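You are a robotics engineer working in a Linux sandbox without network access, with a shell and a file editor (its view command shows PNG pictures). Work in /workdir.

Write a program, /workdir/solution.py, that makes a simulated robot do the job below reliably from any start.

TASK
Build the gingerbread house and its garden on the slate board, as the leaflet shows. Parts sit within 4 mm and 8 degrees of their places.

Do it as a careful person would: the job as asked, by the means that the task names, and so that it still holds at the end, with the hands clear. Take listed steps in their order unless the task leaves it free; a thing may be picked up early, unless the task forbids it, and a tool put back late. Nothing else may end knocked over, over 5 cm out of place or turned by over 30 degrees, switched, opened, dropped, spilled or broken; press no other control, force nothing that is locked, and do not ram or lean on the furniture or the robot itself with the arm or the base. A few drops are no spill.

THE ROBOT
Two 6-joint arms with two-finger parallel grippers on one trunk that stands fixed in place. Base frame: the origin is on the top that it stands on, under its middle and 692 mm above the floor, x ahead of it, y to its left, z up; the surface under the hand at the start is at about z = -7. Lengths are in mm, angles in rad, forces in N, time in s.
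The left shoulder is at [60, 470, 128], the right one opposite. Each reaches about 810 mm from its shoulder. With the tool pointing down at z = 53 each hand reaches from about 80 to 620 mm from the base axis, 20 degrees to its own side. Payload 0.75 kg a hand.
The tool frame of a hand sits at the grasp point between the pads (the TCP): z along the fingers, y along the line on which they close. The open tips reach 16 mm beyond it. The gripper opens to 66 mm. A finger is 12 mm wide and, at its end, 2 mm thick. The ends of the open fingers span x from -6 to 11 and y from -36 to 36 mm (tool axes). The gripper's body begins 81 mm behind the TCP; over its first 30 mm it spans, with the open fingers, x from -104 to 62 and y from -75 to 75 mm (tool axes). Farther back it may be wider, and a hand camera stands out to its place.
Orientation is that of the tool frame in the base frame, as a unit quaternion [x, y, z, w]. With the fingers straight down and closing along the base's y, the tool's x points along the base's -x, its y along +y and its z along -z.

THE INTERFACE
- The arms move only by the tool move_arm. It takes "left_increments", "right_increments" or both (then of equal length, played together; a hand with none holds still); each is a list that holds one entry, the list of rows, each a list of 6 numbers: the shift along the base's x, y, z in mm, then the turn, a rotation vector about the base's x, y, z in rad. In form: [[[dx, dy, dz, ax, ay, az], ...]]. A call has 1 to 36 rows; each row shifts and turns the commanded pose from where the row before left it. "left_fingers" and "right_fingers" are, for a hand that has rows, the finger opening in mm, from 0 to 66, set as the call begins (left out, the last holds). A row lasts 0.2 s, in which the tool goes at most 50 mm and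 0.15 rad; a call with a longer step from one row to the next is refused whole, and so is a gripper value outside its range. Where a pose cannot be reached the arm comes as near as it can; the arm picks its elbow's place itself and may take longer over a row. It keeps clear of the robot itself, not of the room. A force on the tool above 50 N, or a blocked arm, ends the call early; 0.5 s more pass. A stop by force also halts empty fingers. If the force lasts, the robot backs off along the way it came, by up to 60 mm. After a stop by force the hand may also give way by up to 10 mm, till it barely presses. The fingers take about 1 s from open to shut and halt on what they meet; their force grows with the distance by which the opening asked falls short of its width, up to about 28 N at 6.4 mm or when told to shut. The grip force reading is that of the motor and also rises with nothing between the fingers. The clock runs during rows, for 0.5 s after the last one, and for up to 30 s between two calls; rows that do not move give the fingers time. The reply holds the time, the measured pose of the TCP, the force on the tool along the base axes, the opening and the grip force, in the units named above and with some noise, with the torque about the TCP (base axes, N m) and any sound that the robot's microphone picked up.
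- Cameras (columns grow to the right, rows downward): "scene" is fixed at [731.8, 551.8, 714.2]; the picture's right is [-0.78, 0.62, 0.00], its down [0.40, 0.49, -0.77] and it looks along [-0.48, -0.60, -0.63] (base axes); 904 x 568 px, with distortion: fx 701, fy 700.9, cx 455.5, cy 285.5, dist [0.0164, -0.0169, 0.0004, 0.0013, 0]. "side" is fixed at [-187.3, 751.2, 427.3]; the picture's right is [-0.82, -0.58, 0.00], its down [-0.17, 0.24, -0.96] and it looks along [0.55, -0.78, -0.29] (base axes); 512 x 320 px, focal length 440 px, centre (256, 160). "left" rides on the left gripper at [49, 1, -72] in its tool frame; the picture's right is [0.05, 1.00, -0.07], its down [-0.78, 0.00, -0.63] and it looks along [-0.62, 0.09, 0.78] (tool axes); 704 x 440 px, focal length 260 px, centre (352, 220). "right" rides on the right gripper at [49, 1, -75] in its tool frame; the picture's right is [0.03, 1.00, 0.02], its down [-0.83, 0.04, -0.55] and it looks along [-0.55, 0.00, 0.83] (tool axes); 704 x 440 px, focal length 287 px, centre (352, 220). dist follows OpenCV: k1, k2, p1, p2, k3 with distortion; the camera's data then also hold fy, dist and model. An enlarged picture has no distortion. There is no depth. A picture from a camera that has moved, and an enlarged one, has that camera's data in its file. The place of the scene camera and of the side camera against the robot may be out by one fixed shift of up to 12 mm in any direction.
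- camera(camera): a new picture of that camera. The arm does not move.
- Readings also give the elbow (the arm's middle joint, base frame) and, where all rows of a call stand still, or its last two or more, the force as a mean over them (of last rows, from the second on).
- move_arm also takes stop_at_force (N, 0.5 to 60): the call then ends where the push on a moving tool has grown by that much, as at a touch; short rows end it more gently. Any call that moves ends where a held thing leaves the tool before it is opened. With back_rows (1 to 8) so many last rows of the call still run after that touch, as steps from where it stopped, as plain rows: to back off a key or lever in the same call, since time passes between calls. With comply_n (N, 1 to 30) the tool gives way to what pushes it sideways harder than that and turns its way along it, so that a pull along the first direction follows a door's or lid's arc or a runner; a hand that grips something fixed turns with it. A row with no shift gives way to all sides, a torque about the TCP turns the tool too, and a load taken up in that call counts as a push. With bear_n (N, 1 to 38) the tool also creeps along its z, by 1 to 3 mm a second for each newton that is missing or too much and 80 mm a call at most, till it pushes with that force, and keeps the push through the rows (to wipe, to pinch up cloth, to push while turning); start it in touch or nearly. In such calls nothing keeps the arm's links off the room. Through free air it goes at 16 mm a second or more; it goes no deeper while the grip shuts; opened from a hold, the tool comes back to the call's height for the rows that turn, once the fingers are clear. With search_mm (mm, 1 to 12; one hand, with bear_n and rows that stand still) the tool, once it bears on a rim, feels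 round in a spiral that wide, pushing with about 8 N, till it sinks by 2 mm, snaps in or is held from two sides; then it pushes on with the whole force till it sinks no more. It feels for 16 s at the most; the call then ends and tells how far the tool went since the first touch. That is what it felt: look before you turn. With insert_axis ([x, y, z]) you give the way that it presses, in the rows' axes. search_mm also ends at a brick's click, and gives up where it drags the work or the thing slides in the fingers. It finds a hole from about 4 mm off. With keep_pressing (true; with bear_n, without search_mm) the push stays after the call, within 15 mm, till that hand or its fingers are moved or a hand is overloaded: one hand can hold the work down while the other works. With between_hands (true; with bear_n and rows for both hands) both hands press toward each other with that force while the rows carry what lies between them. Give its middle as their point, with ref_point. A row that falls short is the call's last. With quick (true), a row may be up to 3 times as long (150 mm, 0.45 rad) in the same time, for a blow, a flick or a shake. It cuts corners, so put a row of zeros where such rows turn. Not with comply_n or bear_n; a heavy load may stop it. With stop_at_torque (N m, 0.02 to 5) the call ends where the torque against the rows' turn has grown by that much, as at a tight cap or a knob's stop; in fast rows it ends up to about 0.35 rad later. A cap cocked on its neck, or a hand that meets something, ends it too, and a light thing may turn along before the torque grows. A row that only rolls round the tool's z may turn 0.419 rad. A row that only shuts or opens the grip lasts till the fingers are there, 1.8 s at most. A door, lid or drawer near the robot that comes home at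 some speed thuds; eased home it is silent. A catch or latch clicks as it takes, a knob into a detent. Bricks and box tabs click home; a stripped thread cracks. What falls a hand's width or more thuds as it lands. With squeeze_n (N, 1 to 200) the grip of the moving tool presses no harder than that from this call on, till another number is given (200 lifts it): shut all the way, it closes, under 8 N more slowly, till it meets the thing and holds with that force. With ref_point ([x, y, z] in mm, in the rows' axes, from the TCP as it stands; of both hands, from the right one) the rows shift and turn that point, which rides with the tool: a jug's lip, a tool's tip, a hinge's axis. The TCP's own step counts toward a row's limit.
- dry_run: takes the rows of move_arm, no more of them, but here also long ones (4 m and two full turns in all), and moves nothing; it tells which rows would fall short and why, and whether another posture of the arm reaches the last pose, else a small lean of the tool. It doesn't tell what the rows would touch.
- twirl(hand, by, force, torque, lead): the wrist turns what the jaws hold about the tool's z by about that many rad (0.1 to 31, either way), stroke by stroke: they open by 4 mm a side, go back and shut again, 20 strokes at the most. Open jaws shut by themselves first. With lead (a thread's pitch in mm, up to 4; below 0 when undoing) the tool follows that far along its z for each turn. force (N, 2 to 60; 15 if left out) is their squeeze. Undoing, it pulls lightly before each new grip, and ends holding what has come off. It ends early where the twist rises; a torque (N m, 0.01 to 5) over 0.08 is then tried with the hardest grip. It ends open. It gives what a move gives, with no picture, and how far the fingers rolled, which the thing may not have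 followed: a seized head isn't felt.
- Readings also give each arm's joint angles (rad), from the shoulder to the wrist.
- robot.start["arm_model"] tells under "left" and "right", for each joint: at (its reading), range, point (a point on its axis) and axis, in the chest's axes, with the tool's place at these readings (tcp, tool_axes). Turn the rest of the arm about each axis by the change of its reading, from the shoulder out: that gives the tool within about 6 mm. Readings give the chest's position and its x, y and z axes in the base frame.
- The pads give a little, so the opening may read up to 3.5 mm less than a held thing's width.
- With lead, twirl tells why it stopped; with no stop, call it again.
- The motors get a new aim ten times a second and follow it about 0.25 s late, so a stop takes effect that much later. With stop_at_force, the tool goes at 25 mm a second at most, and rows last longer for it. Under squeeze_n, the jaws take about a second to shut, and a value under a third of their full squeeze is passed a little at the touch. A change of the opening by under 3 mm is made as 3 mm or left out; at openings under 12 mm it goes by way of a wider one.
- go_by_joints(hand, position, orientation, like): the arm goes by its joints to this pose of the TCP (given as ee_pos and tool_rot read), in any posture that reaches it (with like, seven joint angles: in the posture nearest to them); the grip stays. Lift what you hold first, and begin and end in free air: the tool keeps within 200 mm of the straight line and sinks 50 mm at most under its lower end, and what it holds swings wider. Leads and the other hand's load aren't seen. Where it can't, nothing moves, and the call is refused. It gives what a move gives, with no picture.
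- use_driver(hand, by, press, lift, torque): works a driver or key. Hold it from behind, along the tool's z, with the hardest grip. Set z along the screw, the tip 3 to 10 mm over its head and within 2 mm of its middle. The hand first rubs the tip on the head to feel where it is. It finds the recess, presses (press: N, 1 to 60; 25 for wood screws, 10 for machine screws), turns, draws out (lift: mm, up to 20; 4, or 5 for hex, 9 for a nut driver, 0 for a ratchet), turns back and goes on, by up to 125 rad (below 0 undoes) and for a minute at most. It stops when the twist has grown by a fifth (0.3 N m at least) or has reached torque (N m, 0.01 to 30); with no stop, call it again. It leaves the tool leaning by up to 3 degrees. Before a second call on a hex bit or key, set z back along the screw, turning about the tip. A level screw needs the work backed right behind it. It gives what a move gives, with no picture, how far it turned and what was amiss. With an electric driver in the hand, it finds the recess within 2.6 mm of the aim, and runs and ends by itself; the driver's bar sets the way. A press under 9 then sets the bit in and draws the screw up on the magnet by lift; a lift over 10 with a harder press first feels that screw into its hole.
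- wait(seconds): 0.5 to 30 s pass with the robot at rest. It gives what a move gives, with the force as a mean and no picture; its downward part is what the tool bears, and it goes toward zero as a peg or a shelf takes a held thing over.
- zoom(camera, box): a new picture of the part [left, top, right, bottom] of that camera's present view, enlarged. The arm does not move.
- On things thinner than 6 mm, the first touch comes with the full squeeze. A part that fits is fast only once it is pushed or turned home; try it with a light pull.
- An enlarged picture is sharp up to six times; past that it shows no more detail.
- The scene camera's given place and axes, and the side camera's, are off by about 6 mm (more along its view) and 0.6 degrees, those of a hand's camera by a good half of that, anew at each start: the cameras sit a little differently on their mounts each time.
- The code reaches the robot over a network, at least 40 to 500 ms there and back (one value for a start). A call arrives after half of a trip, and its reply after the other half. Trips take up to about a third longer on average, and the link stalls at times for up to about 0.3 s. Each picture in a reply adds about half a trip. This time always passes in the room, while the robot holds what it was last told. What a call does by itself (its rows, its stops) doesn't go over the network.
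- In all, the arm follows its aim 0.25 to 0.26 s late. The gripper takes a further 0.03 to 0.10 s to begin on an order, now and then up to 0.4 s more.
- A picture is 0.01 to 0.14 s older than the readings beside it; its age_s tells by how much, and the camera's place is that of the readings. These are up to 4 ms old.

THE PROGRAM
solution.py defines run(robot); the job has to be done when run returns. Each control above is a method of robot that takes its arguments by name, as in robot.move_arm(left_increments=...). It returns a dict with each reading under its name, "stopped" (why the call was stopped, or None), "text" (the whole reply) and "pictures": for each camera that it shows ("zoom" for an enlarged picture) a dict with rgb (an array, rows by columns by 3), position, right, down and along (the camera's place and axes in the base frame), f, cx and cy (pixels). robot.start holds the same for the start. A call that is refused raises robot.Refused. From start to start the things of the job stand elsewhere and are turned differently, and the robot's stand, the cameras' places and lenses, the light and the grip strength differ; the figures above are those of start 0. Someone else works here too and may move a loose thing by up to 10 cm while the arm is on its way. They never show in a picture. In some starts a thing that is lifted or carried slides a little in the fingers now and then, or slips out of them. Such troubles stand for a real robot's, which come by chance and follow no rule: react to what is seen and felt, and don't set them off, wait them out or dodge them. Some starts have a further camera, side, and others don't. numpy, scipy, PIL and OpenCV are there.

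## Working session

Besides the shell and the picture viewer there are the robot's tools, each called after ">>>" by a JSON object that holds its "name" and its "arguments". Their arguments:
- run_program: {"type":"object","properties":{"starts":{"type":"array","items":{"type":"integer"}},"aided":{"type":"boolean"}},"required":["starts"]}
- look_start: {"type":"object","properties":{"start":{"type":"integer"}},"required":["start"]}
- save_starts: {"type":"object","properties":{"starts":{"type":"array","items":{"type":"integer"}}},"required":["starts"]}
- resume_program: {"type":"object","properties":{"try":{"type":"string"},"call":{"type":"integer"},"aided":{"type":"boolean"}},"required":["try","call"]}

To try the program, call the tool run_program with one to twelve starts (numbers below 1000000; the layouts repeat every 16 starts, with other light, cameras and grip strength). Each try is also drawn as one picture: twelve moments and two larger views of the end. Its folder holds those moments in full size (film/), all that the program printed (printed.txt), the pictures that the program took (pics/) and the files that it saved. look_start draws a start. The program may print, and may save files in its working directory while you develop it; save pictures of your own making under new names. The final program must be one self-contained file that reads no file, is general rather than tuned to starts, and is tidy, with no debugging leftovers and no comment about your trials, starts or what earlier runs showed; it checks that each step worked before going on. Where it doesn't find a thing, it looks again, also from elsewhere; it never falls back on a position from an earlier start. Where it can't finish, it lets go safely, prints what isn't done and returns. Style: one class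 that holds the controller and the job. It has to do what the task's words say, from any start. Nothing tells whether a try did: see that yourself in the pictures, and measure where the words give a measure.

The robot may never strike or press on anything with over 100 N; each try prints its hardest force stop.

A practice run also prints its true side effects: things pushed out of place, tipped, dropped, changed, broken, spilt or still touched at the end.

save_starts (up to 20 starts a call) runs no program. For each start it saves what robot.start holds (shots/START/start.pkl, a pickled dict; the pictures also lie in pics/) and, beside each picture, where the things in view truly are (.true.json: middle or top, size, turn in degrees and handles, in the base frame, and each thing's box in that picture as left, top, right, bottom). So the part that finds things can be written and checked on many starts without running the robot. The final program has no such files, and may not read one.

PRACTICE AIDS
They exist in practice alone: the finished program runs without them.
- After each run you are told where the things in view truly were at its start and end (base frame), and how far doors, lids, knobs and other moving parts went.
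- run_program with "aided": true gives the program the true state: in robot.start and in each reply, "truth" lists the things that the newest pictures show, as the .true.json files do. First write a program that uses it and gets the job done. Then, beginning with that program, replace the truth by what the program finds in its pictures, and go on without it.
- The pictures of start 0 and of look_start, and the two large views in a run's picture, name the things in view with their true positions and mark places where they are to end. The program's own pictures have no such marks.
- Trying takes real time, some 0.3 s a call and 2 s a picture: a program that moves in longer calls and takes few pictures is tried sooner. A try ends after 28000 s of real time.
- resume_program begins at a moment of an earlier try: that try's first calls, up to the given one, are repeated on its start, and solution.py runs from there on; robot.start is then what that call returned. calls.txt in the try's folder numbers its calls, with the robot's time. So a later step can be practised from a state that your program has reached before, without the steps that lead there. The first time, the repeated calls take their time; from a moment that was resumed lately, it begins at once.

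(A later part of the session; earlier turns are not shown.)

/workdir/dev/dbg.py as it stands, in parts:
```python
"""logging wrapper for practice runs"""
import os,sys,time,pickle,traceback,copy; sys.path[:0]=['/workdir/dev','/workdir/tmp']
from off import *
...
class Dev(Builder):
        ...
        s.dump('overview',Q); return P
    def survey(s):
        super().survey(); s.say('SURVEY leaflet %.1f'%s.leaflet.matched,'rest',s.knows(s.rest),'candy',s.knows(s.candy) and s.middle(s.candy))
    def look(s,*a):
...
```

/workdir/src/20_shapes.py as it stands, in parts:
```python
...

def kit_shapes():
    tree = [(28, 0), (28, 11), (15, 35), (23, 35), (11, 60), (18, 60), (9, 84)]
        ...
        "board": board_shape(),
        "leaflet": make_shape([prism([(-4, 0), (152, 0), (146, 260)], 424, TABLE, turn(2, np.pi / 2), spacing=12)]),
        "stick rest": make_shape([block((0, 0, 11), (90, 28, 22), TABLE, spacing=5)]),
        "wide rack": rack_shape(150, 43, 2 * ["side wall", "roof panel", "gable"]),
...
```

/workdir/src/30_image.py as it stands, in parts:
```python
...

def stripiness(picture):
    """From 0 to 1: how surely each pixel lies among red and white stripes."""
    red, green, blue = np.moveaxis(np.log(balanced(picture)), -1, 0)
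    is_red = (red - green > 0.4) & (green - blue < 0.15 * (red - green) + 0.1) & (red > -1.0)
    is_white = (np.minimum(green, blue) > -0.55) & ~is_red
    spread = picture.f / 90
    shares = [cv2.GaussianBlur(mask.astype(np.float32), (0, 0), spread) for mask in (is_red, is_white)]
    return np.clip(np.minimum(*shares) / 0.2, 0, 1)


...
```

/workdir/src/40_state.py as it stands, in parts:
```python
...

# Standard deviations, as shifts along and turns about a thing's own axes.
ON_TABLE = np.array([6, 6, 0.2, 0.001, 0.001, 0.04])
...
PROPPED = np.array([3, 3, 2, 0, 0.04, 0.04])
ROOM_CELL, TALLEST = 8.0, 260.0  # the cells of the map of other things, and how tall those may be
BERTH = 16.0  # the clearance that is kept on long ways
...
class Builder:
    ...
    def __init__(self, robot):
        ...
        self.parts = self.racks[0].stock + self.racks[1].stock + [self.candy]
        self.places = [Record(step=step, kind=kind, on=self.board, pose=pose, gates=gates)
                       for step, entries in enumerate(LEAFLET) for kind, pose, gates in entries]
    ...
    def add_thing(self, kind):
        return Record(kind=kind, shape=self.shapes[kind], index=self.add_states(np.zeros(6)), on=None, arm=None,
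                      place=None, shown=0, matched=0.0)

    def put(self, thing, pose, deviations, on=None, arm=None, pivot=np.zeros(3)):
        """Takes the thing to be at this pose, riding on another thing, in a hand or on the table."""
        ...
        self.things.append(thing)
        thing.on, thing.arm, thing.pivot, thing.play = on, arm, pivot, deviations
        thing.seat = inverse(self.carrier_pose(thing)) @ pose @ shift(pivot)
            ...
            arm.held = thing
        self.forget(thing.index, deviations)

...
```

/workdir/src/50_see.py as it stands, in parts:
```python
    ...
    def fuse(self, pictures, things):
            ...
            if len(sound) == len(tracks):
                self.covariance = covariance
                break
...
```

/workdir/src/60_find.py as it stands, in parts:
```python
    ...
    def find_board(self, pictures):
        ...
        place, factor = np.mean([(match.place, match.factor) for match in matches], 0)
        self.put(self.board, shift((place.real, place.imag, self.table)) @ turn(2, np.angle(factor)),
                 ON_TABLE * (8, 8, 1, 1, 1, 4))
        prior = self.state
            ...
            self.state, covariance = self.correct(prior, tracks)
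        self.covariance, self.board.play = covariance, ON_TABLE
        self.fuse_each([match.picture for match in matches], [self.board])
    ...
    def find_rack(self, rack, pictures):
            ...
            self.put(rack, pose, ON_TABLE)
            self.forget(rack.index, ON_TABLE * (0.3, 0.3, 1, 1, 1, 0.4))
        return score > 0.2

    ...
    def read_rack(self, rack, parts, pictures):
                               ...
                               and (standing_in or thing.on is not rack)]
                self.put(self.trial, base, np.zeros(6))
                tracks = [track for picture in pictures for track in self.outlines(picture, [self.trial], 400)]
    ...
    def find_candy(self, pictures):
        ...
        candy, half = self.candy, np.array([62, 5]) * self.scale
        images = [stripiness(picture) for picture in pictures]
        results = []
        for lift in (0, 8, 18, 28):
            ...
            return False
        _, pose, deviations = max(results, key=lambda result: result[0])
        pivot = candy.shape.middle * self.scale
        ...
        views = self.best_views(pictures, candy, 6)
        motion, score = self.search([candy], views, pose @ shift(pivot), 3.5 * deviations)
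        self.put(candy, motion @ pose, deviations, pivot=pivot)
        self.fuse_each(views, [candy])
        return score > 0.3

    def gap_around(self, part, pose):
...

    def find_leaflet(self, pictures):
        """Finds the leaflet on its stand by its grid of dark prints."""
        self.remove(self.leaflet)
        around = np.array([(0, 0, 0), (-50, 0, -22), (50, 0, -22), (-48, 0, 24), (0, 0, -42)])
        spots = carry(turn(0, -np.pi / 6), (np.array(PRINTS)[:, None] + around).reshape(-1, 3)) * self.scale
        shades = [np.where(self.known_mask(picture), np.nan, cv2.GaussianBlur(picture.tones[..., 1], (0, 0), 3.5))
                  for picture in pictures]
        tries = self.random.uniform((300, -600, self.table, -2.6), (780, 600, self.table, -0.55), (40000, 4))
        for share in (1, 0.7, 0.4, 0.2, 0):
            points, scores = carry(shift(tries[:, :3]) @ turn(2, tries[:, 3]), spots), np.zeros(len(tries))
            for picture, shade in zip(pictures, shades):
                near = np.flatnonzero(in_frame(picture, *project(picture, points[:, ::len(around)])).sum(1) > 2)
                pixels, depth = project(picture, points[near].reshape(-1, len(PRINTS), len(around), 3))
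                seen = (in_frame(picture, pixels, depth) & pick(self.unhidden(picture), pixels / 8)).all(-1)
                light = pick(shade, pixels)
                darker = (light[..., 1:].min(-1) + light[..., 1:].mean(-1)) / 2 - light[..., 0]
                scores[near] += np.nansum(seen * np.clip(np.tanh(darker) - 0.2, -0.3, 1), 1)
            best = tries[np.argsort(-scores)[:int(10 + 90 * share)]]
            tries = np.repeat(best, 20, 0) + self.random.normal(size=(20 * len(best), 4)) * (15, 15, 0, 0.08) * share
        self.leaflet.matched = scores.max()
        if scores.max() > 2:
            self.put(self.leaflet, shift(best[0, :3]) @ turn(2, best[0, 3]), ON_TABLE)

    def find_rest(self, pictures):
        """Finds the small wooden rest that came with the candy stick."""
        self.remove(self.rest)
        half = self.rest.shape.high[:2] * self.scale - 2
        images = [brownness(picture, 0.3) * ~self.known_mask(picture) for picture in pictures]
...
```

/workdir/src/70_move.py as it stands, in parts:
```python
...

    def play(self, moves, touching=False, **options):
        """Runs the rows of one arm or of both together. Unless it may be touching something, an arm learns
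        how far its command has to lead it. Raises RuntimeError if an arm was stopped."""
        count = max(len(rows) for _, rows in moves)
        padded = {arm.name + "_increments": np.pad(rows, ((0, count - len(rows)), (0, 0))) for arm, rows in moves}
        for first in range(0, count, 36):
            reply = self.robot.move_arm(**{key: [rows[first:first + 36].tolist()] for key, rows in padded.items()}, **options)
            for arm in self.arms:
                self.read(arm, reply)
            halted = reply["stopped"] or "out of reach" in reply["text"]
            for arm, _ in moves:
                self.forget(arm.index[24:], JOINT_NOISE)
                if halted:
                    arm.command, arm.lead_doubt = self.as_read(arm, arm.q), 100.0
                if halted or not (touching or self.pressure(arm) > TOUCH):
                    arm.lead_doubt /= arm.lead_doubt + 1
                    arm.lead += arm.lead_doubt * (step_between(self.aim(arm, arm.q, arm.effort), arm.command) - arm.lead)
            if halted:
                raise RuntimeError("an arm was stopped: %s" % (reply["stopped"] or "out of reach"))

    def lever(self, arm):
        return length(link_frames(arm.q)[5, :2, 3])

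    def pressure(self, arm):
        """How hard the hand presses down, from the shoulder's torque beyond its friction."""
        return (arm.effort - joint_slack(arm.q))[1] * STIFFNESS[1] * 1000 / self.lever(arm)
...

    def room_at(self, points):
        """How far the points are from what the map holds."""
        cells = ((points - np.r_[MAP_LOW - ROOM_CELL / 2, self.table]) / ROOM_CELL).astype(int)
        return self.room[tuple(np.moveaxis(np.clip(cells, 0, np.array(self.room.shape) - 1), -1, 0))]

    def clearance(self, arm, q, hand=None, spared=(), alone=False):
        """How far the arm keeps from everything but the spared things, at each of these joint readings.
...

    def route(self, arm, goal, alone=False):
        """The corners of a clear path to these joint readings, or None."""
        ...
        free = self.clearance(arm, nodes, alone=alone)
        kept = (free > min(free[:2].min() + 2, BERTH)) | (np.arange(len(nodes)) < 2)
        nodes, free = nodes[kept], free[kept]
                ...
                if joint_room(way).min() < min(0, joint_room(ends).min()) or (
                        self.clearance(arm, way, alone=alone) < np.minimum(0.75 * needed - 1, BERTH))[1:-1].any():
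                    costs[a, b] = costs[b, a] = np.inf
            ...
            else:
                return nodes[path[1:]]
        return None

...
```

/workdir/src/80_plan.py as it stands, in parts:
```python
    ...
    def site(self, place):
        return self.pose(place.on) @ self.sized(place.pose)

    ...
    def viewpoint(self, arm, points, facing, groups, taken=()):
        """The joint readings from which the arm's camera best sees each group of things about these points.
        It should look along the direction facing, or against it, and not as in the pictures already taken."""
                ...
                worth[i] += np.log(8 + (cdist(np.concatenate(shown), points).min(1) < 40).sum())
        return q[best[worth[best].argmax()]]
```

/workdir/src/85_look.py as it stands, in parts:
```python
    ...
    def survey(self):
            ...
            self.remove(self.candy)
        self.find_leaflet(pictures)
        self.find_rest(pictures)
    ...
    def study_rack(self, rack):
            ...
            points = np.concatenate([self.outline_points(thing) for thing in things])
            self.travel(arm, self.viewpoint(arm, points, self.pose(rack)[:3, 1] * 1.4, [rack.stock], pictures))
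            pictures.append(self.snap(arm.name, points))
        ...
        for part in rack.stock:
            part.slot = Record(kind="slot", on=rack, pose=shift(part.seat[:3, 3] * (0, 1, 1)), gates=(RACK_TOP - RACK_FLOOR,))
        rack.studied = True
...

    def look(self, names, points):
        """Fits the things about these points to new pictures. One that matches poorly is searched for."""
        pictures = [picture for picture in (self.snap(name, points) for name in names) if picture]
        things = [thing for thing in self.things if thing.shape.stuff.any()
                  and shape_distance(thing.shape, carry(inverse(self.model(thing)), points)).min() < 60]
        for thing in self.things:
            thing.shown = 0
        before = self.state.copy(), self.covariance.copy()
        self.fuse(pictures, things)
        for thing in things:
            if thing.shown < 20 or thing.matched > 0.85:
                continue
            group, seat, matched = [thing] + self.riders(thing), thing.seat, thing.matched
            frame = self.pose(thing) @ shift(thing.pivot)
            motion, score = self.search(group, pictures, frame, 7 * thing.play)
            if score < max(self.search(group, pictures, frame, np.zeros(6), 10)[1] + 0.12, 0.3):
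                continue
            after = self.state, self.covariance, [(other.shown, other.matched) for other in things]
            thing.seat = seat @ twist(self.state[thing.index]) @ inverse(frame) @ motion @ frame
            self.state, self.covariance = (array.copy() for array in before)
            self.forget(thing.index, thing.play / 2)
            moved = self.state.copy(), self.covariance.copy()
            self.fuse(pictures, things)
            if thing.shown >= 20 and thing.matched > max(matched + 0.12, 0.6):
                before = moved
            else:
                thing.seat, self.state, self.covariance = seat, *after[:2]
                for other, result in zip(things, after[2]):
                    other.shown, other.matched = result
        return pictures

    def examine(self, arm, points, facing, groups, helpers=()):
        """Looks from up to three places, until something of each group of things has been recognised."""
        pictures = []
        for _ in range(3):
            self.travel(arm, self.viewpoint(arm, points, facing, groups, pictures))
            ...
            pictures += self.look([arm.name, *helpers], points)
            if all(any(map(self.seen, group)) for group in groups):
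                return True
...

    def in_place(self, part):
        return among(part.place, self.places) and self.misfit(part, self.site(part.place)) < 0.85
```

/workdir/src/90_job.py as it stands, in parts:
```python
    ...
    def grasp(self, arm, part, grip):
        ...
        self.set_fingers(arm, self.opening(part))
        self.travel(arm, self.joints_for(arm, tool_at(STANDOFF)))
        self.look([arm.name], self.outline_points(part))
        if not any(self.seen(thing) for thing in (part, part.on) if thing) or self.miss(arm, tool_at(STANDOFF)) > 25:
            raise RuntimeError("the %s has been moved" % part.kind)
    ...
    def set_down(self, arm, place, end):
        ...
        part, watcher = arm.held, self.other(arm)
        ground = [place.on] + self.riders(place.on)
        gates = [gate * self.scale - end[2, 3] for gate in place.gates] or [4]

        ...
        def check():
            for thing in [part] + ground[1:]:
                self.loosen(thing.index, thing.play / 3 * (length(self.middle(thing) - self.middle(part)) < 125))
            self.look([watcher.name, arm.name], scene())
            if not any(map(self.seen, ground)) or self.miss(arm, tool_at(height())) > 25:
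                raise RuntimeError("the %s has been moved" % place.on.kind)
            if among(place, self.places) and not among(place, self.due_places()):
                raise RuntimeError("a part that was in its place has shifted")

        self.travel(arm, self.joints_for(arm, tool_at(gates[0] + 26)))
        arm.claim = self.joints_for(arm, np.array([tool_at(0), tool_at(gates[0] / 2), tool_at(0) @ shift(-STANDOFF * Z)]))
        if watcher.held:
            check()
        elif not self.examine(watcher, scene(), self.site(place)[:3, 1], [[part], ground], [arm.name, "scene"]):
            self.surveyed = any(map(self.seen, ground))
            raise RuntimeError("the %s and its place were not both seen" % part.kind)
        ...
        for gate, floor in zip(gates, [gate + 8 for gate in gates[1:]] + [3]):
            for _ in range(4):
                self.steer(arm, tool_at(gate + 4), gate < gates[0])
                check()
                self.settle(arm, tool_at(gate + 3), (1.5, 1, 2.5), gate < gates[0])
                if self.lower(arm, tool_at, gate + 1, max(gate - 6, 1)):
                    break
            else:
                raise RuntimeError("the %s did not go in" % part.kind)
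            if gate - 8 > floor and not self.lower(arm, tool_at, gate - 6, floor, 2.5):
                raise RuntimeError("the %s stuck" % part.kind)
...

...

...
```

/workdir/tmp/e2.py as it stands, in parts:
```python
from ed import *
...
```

View /workdir/tmp/a.png

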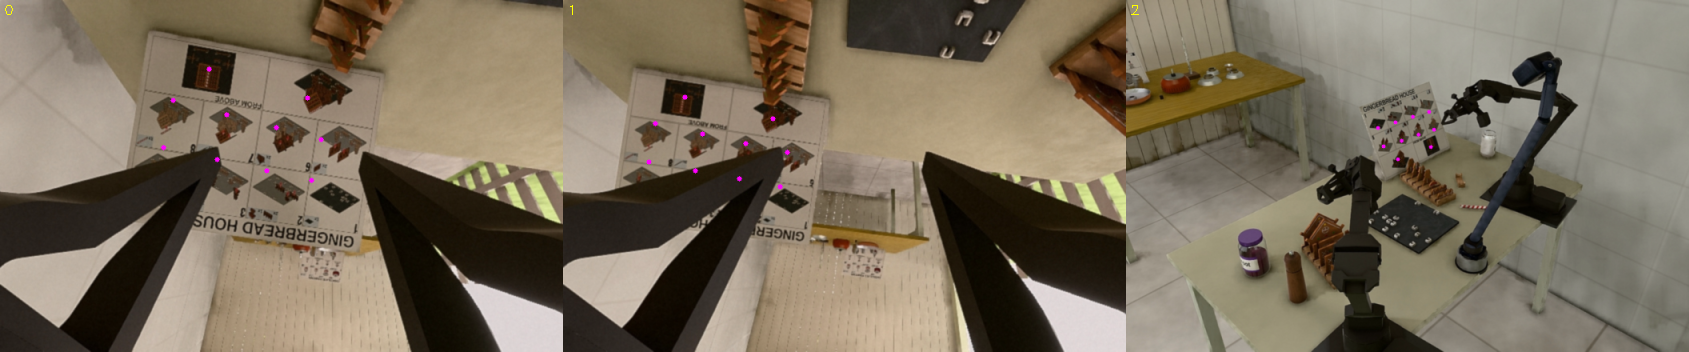

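```bash
cd /workdir; cat > tmp/p2.py <<'EOF'
import sys; sys.path.insert(0,'/workdir/dev')
from dbg import *
np.set_printoptions(precision=3)
for n in (112,115,116,119):
    b,P=resurvey(f'015_start{n}'); b.survey(); pose=b.pose(b.leaflet); b.remove(b.leaflet)
    around = np.array([(0, 0, 0), (-50, 0, -22), (50, 0, -22), (-48, 0, 24), (0, 0, -42)]); sp=(np.array(PRINTS)[:, None] + around).reshape(-1, 3)
    shades = [np.where(b.known_mask(p), np.nan, cv2.GaussianBlur(p.tones[..., 1], (0, 0), 3.5)) for p in P]
    best=np.array([[*pose[:2,3],np.arctan2(pose[1,0],pose[0,0]),b.scale,.523]])
    for share in np.geomspace(1,.1,25):
        T=np.r_[best,best[b.random.integers(len(best),size=600)]+b.random.normal(size=(600,5))*(20,20,.1,.04,.05)*share]
        pts=carry(shift(np.c_[T[:,:2],0*T[:,0]+b.table])@turn(2,T[:,2])@turn(0,-T[:,4]),sp*T[:,3,None,None]); sc=0
        for p,sh in zip(P,shades):
            px,d=project(p,pts.reshape(-1,10,5,3)); seen=(in_frame(p,px,d)&pick(b.unhidden(p),px/8)).all(-1); l=pick(sh,px)
            sc=sc+np.nansum(seen*np.clip(np.tanh((l[...,1:].min(-1)+l[...,1:].mean(-1))/2-l[...,0])-.2,-.3,1),1)
        best=T[np.argsort(-sc)[:10]]
    print(n,'%.1f %.1f'%(b.leaflet.matched,sc.max()),pose[:2,3],best[0],b.scale)
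    if n==115:
        ims=[]
        for p in P:
            uv,d=project(p,np.array([[278,-420,6]]))
            if in_frame(p,uv,d,20)[0]:
                u,v=uv[0].astype(int); im=np.hstack([cv2.getRectSubPix(x,(130,130),(int(u),int(v))) for x in (p.rgb[:,:,::-1].astype(np.uint8),np.repeat(stripiness(p)[...,None]*255,3,-1).astype(np.uint8))]); ims.append(im)
        mont(ims,'/workdir/tmp/a.png',4,1)
EOF
python tmp/p2.py
```

```text
112 26.7 28.1 [ 497.686 -321.03 ] [ 509.06  -322.322   -1.683    0.945    0.386] 0.9640001693207011
115 24.6 27.8 [ 487.241 -263.429] [ 490.714 -265.139   -1.521    0.969    0.449] 0.9769640715792506
116 25.3 29.1 [ 517.067 -191.948] [ 515.738 -191.512   -1.577    1.103    0.377] 1.0289147923311917
119 6.8 17.8 [ 544.312 -462.308] [ 531.874 -441.557   -1.789    1.095    0.354] 0.9553803497601459
```

View /workdir/tmp/a.png

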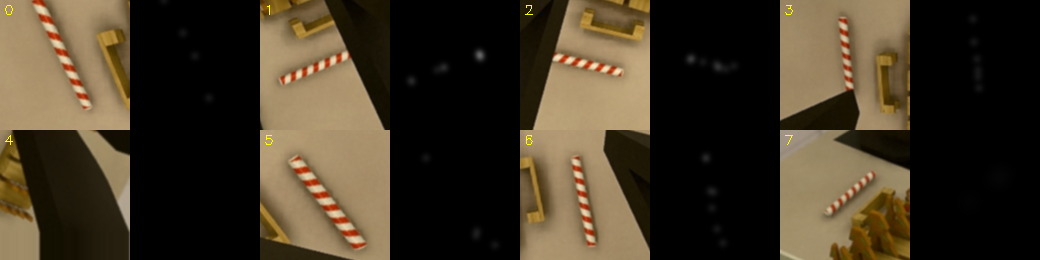

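```bash
cd /workdir; cat > tmp/e1.py <<'EOF'
from ed import *
import re
method('src/30_image.py','stripiness','''
def stripiness(picture):
    """From 0 to 1: how surely each pixel lies among red stripes with white ones between them."""
    red, green, blue = np.moveaxis(np.log(balanced(picture)), -1, 0)
    is_red = ((red - green > 0.3) & (green - blue < 0.8 * (red - green)) & (red > -0.9)).astype(np.uint8)
    is_white = (np.minimum(green, blue) > -0.5) & (cv2.morphologyEx(is_red, cv2.MORPH_CLOSE, np.ones((19, 19))) > is_red)
    shares = [cv2.GaussianBlur(mask.astype(np.float32), (0, 0), 3) for mask in (is_red, is_white)]
    return np.clip(np.minimum(*shares) / 0.1, 0, 1)
''')
f='src/20_shapes.py'
sub(f,'''        "leaflet": make_shape([prism([(-4, 0), (152, 0), (146, 260)], 424, TABLE, turn(2, np.pi / 2), spacing=12)]),
''','''        "leaflet": leaflet_shape(0.4, 1),
''')
sub(f,'def kit_shapes():','''def leaflet_shape(lean, size):
    depth, height = 300 * size * np.sin(lean), 300 * size * np.cos(lean)
    return make_shape([prism([(-4, 0), (150 * size, 0), (depth - 4, height)], 424 * size, TABLE, turn(2, np.pi / 2), spacing=12)])


def kit_shapes():''')
f='src/60_find.py'
method(f,'find_leaflet','''
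    def find_leaflet(self, pictures):
        """Finds the leaflet on its stand by its grid of dark prints: its place, turn, lean and size."""
        self.remove(self.leaflet)
        around = np.array([(0, 0, 0), (-50, 0, -22), (50, 0, -22), (-48, 0, 24), (0, 0, -42)])
        spots = (np.array(PRINTS)[:, None] + around).reshape(-1, 3)
        shades = [np.where(self.known_mask(picture), np.nan, cv2.GaussianBlur(picture.tones[..., 1], (0, 0), 3.5))
                  for picture in pictures]
        tries = self.random.uniform((300, -600, self.table, -2.5, 0.4, 0.93), (760, 600, self.table, -0.65, 0.4, 1.1), (60000, 6))
        for share in np.geomspace(1, 0.15, 14):
            poses = shift(tries[:, :3]) @ turn(2, tries[:, 3]) @ turn(0, -tries[:, 4])
            points, scores = carry(poses, spots * tries[:, 5, None, None]), np.zeros(len(tries))
            for picture, shade in zip(pictures, shades):
                near = np.flatnonzero(in_frame(picture, *project(picture, points[:, ::3 * len(around)])).any(1))
                pixels, depth = project(picture, points[near].reshape(-1, len(PRINTS), len(around), 3))
                seen = (in_frame(picture, pixels, depth) & pick(self.unhidden(picture), pixels / 8)).all(-1)
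                light = pick(shade, pixels)
                darker = (light[..., 1:].min(-1) + light[..., 1:].mean(-1)) / 2 - light[..., 0]
                scores[near] += np.nansum(seen * np.clip(np.tanh(darker) - 0.2, -0.3, 1), 1)
            best = tries[np.argsort(-scores)[:int(100 * share ** 2) + 8]]
            noise = self.random.normal(size=(25 * len(best), 6)) * (18, 18, 0, 0.08, 0.05, 0.04) * share
            tries = np.r_[best, np.repeat(best, 25, 0) + noise]
        self.leaflet.matched, self.leaflet.fit = scores.max(), best[0]
        if scores.max() > 6:
            self.leaflet.shape = leaflet_shape(best[0, 4], best[0, 5] / self.scale)
            self.put(self.leaflet, shift(best[0, :3]) @ turn(2, best[0, 3]), ON_TABLE)
''')
f='src/40_state.py'
s=open(f).read(); i=s.index("# Standard deviations, as shifts"); j=s.index('ROOM_CELL, TALLEST')
s=s[:i]+'''# How a thing may sit, as shifts along and turns about its own axes: the standard deviations of its pose, and how
# far it is searched for when it seems to have been displaced.
ON_TABLE = np.array([(2, 2, 0.2, 0.001, 0.001, 0.016), (40, 40, 0, 0, 0, 0.25)])
IN_SLOT = np.array([(1.5, 0.4, 0.2, 0.015, 0.003, 0.006), (25, 1, 1, 0.13, 0.02, 0.02)])
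IN_HAND = np.array([(2, 0.6, 2, 0.015, 0.035, 0.015), (14, 1, 14, 0.08, 0.3, 0.08)])
IN_PLACE = np.array([(0.8, 0.5, 0.6, 0.015, 0.006, 0.01), (8, 5, 9, 0.17, 0.1, 0.08)])
LYING = np.array([(3, 3, 0.2, 0, 0.002, 0.04), (20, 20, 0, 0, 0, 0.2)])
PROPPED = np.array([(3, 3, 2, 0, 0.04, 0.04), (15, 12, 7, 0, 0.18, 0.15)])
NUDGED = np.array([0.7, 0.7, 0, 0, 0, 0.004])
'''+s[j:]; open(f,'w').write(s)
sub(f,'def put(self, thing, pose, deviations,','def put(self, thing, pose, play,')
sub(f,'on, arm, pivot, deviations','on, arm, pivot, play'); sub(f,'self.forget(thing.index, deviations)','self.forget(thing.index, play[0])')
sub(f,'on=self.board, pose=pose, gates=gates)','on=self.board, pose=pose, gates=gates, play=IN_PLACE)')
sub(f,'place=None, shown=0','place=None, astray=False, shown=0')
f='src/60_find.py'
sub(f,''' @ turn(2, np.angle(factor)),
                 ON_TABLE * (8, 8, 1, 1, 1, 4))''',''' @ turn(2, np.angle(factor)), ON_TABLE)
        self.loosen(self.board.index, ON_TABLE[1])''')
sub(f,'self.covariance, self.board.play = covariance, ON_TABLE','self.covariance = covariance')
sub(f,'''            self.forget(rack.index, ON_TABLE * (0.3, 0.3, 1, 1, 1, 0.4))
''','')
sub(f,'self.put(self.trial, base, np.zeros(6))','self.put(self.trial, base, IN_SLOT)')
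s=open(f).read().replace('3.5 * deviations','play[1]').replace('pose, deviations','pose, play'); open(f,'w').write(s)
sub(f,'''        images = [stripiness(picture) for picture in pictures]
''','''        images = [stripiness(picture) for picture in pictures]
''')
sub(f,'        return score > 0.3\n','        self.dbg = [round(float(r[0]), 2) for r in results], round(float(score), 2)\n        return score > 0.3\n')
f='src/70_move.py'
method(f,'play','''
    def play(self, moves, touching=False, **options):
        """Runs the rows of one arm or of both together. Unless it may be touching something, an arm learns
        how far its command has to lead it. Raises RuntimeError if an arm was stopped."""
        count = max(len(rows) for _, rows in moves)
        padded = {arm.name + "_increments": np.pad(rows, ((0, count - len(rows)), (0, 0))) for arm, rows in moves}
        for first in range(0, count, 36):
            reply = self.robot.move_arm(**{key: [rows[first:first + 36].tolist()] for key, rows in padded.items()}, **options)
            halted = reply["stopped"] or "out of reach" in reply["text"]
            if halted:
                break
        for arm in self.arms:
            self.read(arm, reply)
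        for arm, _ in moves:
            self.forget(arm.index[24:], JOINT_NOISE)
            if halted:
                arm.command, arm.lead_doubt = self.as_read(arm, arm.q), 100.0
            if halted or not (touching or self.pressure(arm) > TOUCH):
                arm.lead_doubt /= arm.lead_doubt + 1
                arm.lead += arm.lead_doubt * (step_between(self.aim(arm, arm.q, arm.effort), arm.command) - arm.lead)
        if halted:
            raise RuntimeError("an arm was stopped: %s" % (reply["stopped"] or "out of reach"))
        if not touching and any(self.pressure(arm) > 2.5 * TOUCH for arm, _ in moves):
            raise RuntimeError("an arm came down on something")
''')
method(f,'room_at','''
    def room_at(self, points):
        """How far the points are from what the map holds."""
        cells = (points - np.r_[MAP_LOW, self.table + ROOM_CELL / 2]) / ROOM_CELL
        return ndimage.map_coordinates(self.room, np.moveaxis(cells, -1, 0), order=1, mode="nearest")
''')
sub(f,'def route(self, arm, goal, alone=False):','def route(self, arm, goal, alone=False, care=0.75):')
sub(f,'np.minimum(0.75 * needed - 1, BERTH)','np.minimum(care * needed - 1, BERTH)')
sub(f,'''                return nodes[path[1:]]
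        return None''','''                return nodes[path[1:]]
        return self.route(arm, goal, alone, care / 2) if care > 0.5 else None''')
sub(f,'kept = (free > min(free[:2].min() + 2, BERTH))','kept = (free > min(free[:2].min() + 2, BERTH) * care / 0.75)')
method(f,'travel','''
    def travel(self, arm, *goals, meeting=False):
        """Takes the arm to the first of these joint readings that it can get to. Unless they are to meet,
        the other arm makes way if it has to."""
        for goal in goals:
            if meeting or self.clearance(arm, goal[None]) > min(self.clearance(arm, goal[None], alone=True) - 1, BERTH):
                nodes = self.route(arm, goal)
                if nodes is not None:
                    break
        else:
            nodes = None if meeting else self.route(arm, goals[0], alone=True)
            if nodes is None:
                raise RuntimeError("no clear way for the %s arm" % arm.name)
            self.make_way(self.other(arm), self.paced(arm, nodes)[::-2])
        self.play([(arm, self.rows_for(arm, self.paced(arm, nodes)))])

    def approach(self, arm, tools, meeting=False):
        """Takes the tool to the first of these poses, with the other arm clear of all of them."""
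        postures = self.joints_for(arm, np.array(tools))
        other, arm.claim = self.other(arm), postures
        crowded = self.clearance(other, other.q[None]) < min(self.clearance(other, other.q[None], alone=True) - 1, BERTH)
        arm.claim = postures[:0]
        if crowded and not meeting:
            self.make_way(other, postures)
        self.travel(arm, postures[0], meeting=meeting)
        return postures
''')
f='src/80_plan.py'
sub(f,'return q[best[worth[best].argmax()]]','return q[best[np.argsort(-worth[best])[:4]]]')
sub(f,'"""The joint readings from which the arm\'s camera best sees','"""The few joint readings from which the arm\'s camera best sees')
f='src/85_look.py'
s=open(f).read().replace('self.travel(arm, self.viewpoint(','self.travel(arm, *self.viewpoint('); open(f,'w').write(s)
sub(f,'gates=(RACK_TOP - RACK_FLOOR,))','gates=(RACK_TOP - RACK_FLOOR,), play=IN_SLOT)')
method(f,'seen','''
    def seen(self, *things):
        """Whether the last look recognised these things, taken together."""
        shown = sum(thing.shown for thing in things)
        return shown >= 12 and self.matches(things) > 0.42 * shown

    def matches(self, things):
        return sum(thing.shown * thing.matched for thing in things)
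''')
method(f,'look','''
    def look(self, names, points):
        """Fits the things about these points to new pictures. One that matches poorly is searched for."""
        pictures = [picture for picture in (self.snap(name, points) for name in names) if picture]
        things = [thing for thing in self.things if thing.shape.stuff.any()
                  and shape_distance(thing.shape, carry(inverse(self.model(thing)), points)).min() < 60]
        for thing in self.things:
            thing.shown = 0
        before = self.state, self.covariance
        self.fuse(pictures, things)
        for thing in sorted(things, key=lambda thing: bool(thing.on)):
            group = [thing] + self.riders(thing)
            shown, matches, seat = sum(other.shown for other in group), self.matches(things), thing.seat
            if shown - self.matches(group) < max(18, 0.2 * shown):
                continue
            frame = self.pose(thing) @ shift(thing.pivot)
            motion, score = self.search(group, pictures, frame, thing.play[1])
            if score < max(self.search(group, pictures, frame, np.zeros(6), 10)[1] + 0.12, 0.3):
                continue
            after = self.state, self.covariance, [(other.shown, other.matched) for other in things]
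            thing.seat = seat @ twist(self.state[thing.index]) @ inverse(frame) @ motion @ frame
            self.state, self.covariance = moved = before[0].copy(), before[1].copy()
            self.forget(thing.index, np.maximum(thing.play[0], thing.play[1] / 12))
            self.fuse(pictures, things)
            shown = sum(other.shown for other in group)
            if self.matches(things) - matches > max(18, 0.18 * shown) and self.matches(group) > 0.6 * shown:
                before = moved
            else:
                thing.seat, self.state, self.covariance = seat, *after[:2]
                for other, result in zip(things, after[2]):
                    other.shown, other.matched = result
        return pictures
''')
sub(f,'all(any(map(self.seen, group)) for group in groups)','all(self.seen(*group) for group in groups)')
method(f,'in_place','''
    def in_place(self, part):
        return among(part.place, self.places) and not part.astray

    def doubtful(self):
        """The parts that count as placed, but no longer seem to sit well."""
        return [part for part in self.parts if self.in_place(part) and not self.covered(part)
                and self.misfit(part, self.site(part.place)) > 0.75]

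    def covered(self, part):
        """Whether a part of a later step sits on this one."""
        later = [other for other in self.parts if self.in_place(other) and other.place.step > part.place.step]
        return any(shape_distance(part.shape, carry(inverse(self.model(part)) @ self.model(other), other.shape.edges[:, 0])).min() < 3
                   for other in later)

    def inspect(self, part):
        """Looks afresh from two sides how a placed part sits."""
        site, place = self.site(part.place), part.place
        self.put(part, site, IN_PLACE, on=place.on)
        self.loosen(part.index, 2 * IN_PLACE[0])
        part.place, pictures = place, []
        arm = min(self.arms, key=lambda arm: (bool(arm.held), length(self.tool(arm)[:3, 3] - site[:3, 3])))
        if sum(self.examine(arm, self.outline_points(part), site[:3, 1], [[part]], ["scene"], pictures) for _ in range(2)):
            part.astray = self.misfit(part, site) > 0.75
        else:
            self.remove(part)
''')
sub(f,'''groups, helpers=()):
        """Looks from up to three places, until something of each group of things has been recognised."""
        pictures = []
''','''groups, helpers=(), pictures=None):
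        """Looks from up to three new places, until each group of things has been recognised."""
        pictures = [] if pictures is None else pictures
''')
f='src/90_job.py'
sub(f,'''        self.travel(arm, self.joints_for(arm, tool_at(STANDOFF)))
''','''        self.approach(arm, [tool_at(STANDOFF), tool_at(0), shift(self.lift_height(part) * Z) @ tool_at(0)], bool(part.arm))
''')
sub(f,'''        if not any(self.seen(thing) for thing in (part, part.on) if thing) or self.miss''','''        company = [part.on] + self.riders(part.on) if part.on else []
        if not (self.seen(part) or self.seen(*company)) or self.miss''')
sub(f,'''            for thing in [part] + ground[1:]:
                self.loosen(thing.index, thing.play / 3 * (length(self.middle(thing) - self.middle(part)) < 125))
''','''            self.loosen(part.index, IN_HAND[0] / 3)
''')
sub(f,'''            if not any(map(self.seen, ground)) or self.miss(arm, tool_at(height())) > 25:
                raise RuntimeError("the %s has been moved" % place.on.kind)
            if among(place, self.places) and not among(place, self.due_places()):
                raise RuntimeError("a part that was in its place has shifted")

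        self.travel(arm, self.joints_for(arm, tool_at(gates[0] + 26)))
        arm.claim = self.joints_for(arm, np.array([tool_at(0), tool_at(gates[0] / 2), tool_at(0) @ shift(-STANDOFF * Z)]))
''','''            if not all(self.seen(*group) for group in groups) or self.miss(arm, tool_at(height())) > 15:
                raise RuntimeError("the %s or its place has moved" % part.kind)

        arm.claim = self.approach(arm, [tool_at(gates[0] + 26), tool_at(gates[0] / 2), tool_at(0), tool_at(0) @ shift(-STANDOFF * Z)])
''')
sub(f,'''        ground = [place.on] + self.riders(place.on)
''','''        groups = [[part], [place.on] + self.riders(place.on)] if place.on else [[part]]
''')
sub(f,'[[part], ground], [arm.name, "scene"]):','groups, [arm.name, "scene"]):'); sub(f,'self.surveyed = any(map(self.seen, ground))','self.surveyed = self.seen(*groups[-1])')
sub(f,'''                check()
                self.settle(arm, tool_at(gate + 3)''','''                check()
                if attempt and self.doubtful():
                    raise RuntimeError("a part that was in its place has shifted")
                self.settle(arm, tool_at(gate + 3)''')
sub(f,'''            for _ in range(4):
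                self.steer(arm, tool_at(gate + 4)''','''            for attempt in range(4):
                self.steer(arm, tool_at(gate + 4)''')
sub(f,'''                    break
            else:
                raise RuntimeError("the %s did not go in" % part.kind)''','''                    break
                for thing in groups[-1]:
                    self.loosen(thing.index, thing.play[0] / 2 * self.seen(thing))
            else:
                raise RuntimeError("the %s did not go in" % part.kind)''')
sub(f,'''        self.put(part, self.site(place), IN_PLACE, on=place.on)
        part.place = place
''','''        self.put(part, self.site(place), place.play, on=place.on)
        part.place, part.astray = place, False
''')
sub(f,'''        self.loosen(place.on.index, NUDGED)
        self.look([watcher.name, arm.name], scene())
        if not (self.seen(part) or self.examine(arm, scene(), self.site(place)[:3, 1], [[part]])):
            self.remove(part)
            raise RuntimeError("the %s did not stay" % part.kind)
''','''        self.loosen(groups[-1][0].index, NUDGED)
        self.look([watcher.name, arm.name], scene())
        if self.in_place(part) and (part.shown < 40 or part.matched < 0.6):
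            self.inspect(part)
''')
sub(f,'''        seats = [inverse(self.pose(self.board)) @ spot for spot in spots[:4]]
        return [Record(kind="table", on=self.board, pose=shift(seat[:3, 3] * (1 / self.scale - 1)) @ seat, gates=())
                for seat in seats]
''','''        return [Record(kind="table", on=None, pose=spot, gates=(), play=LYING) for spot in spots[:4]]
''')
sub('src/80_plan.py','return self.pose(place.on) @ self.sized(place.pose)','return self.pose(place.on) @ self.sized(place.pose) if place.on else place.pose')
sub(f,'''                if not self.open_places() or troubles > 15:
                    return
                if not self.surveyed:
                    self.survey()
''','''                if troubles > 15:
                    return
                if not self.surveyed:
                    self.survey()
                for part in self.doubtful():
                    self.inspect(part)
                if not self.open_places():
                    return
''')
sub('dev/dbg.py',"s.leaflet.matched,'rest'","s.leaflet.matched,s.leaflet.fit[4:]*(57.3,100),'rest'")
sub('dev/dbg.py',"    def survey(s):","""    def inspect(s,p):
        s.say('INSPECT',p.kind,'%.2f'%s.misfit(p,s.site(p.place))); super().inspect(p); s.say('INSPECTED',p.place and sd(step_between(np.eye(4),inverse(s.site(p.place))@s.pose(p))),p.astray)
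    def survey(s):""")
EOF
PYTHONPATH=tmp python tmp/e1.py; ./build.sh; cat > dev/surv.py <<'EOF'
"""replay first surveys of runs (prefixes) offline"""
from dbg import *
np.set_printoptions(precision=2)
def job(r):
    b,P=resurvey(r); t=time.time(); b.survey(); print(r,'%.0fs'%(time.time()-t),'%.1f'%b.leaflet.matched,b.leaflet.fit[4:],b.knows(b.rest),getattr(b,'dbg',0),b.knows(b.candy) and b.middle(b.candy).round(),flush=True)
def old(n):
    b,P,truth=restore(n); b.shapes=kit_shapes(); b.candy.shape=b.shapes['candy stick']; ok=b.find_candy(P['survey']+P['scenefull']); print(n,ok,b.dbg,err(b,b.candy,truth).round())
if __name__=='__main__':
    import multiprocessing as mp
    if sys.argv[1]=='old': mp.Pool(2).map(old,range(96,112),1)
    else: mp.Pool(2).map(job,[os.path.basename(r) for a in sys.argv[1:] for r in sorted(glob.glob(f'/workdir/runs/{a}*'))],1)
EOF
cd dev; python surv.py 015; python surv.py old
```

```text
015_start112 13s 27.9 [0.36 0.94] True ([0.72, 0.75, 0.68, 0.56], 0.99) [ 180. -191.   10.]
015_start115 13s 27.6 [0.45 0.96] True ([0.8], 0.66) [ 271. -417.    6.]
015_start119 13s 17.4 [0.46 1.1 ] True ([0.78], 0.94) [ 145. -291.    2.]
015_start116 13s 29.0 [0.38 1.1 ] True ([0.82], 0.95) [ 220. -343.    0.]
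96 True ([0.77, 0.8, 0.71, 0.59], 0.93) [ 1. -0.  0.  0.]
99 True ([0.74], 0.87) [ 2.  0. -2.  0.]
100 True ([0.84], 0.73) [ 1. -1.  2.  0.]
102 True ([0.77], 0.85) [ 0.  1. -0.  0.]
105 True ([0.84], 0.87) [ 1.  0. -0. -0.]
107 True ([0.7], 0.9) [ 1. -3. -1.  0.]
108 True ([0.79], 0.83) [ 0.  1. -0. -0.]
110 True ([0.76], 0.89) [0. 1. 1. 1.]
97 True ([0.73], 0.72) [ 1. -0.  1. -1.]
98 True ([0.7], 0.71) [-3.  0.  2.  0.]
101 True ([0.83], 0.88) [ 2.  1.  0. -0.]
103 True ([0.8], 0.7) [ 1.  1.  0. -0.]
104 True ([0.83], 0.82) [ 0. -0.  1. -0.]
106 True ([0.83], 0.86) [ 2.  1. -1.  0.]
109 True ([0.77, 0.79, 0.71, 0.47], 0.88) [-0. -0.  1.  0.]
111 True ([0.81], 0.88) [ 1.  2. -1. -0.]
```

```bash
cd /workdir && ls && wc -l src/*.py dev/*.py && cat build.sh && cat solution.py
```

```text
build.sh
dev
pics
runs
shots
solution.py
src
start0
tmp
   212 src/10_math.py
   205 src/20_shapes.py
   143 src/30_image.py
   211 src/40_state.py
   187 src/50_see.py
   257 src/60_find.py
   231 src/70_move.py
   126 src/80_plan.py
   146 src/85_look.py
   228 src/90_job.py
    93 dev/dbg.py
    33 dev/kin.py
    57 dev/off.py
    20 dev/planoff.py
    46 dev/probe.py
    25 dev/probe_fric.py
    44 dev/probe_geo.py
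    28 dev/probe_survey.py
  1946 dev/sol.py
     3 dev/solution_dev.py
    11 dev/surv.py
    93 dev/vis0.py
  4345 total
#!/bin/sh
cat /workdir/src/*.py > /workdir/dev/sol.py
import sys; sys.path.insert(0,'/workdir/dev')
import dbg
def run(robot): dbg.run(robot)
```

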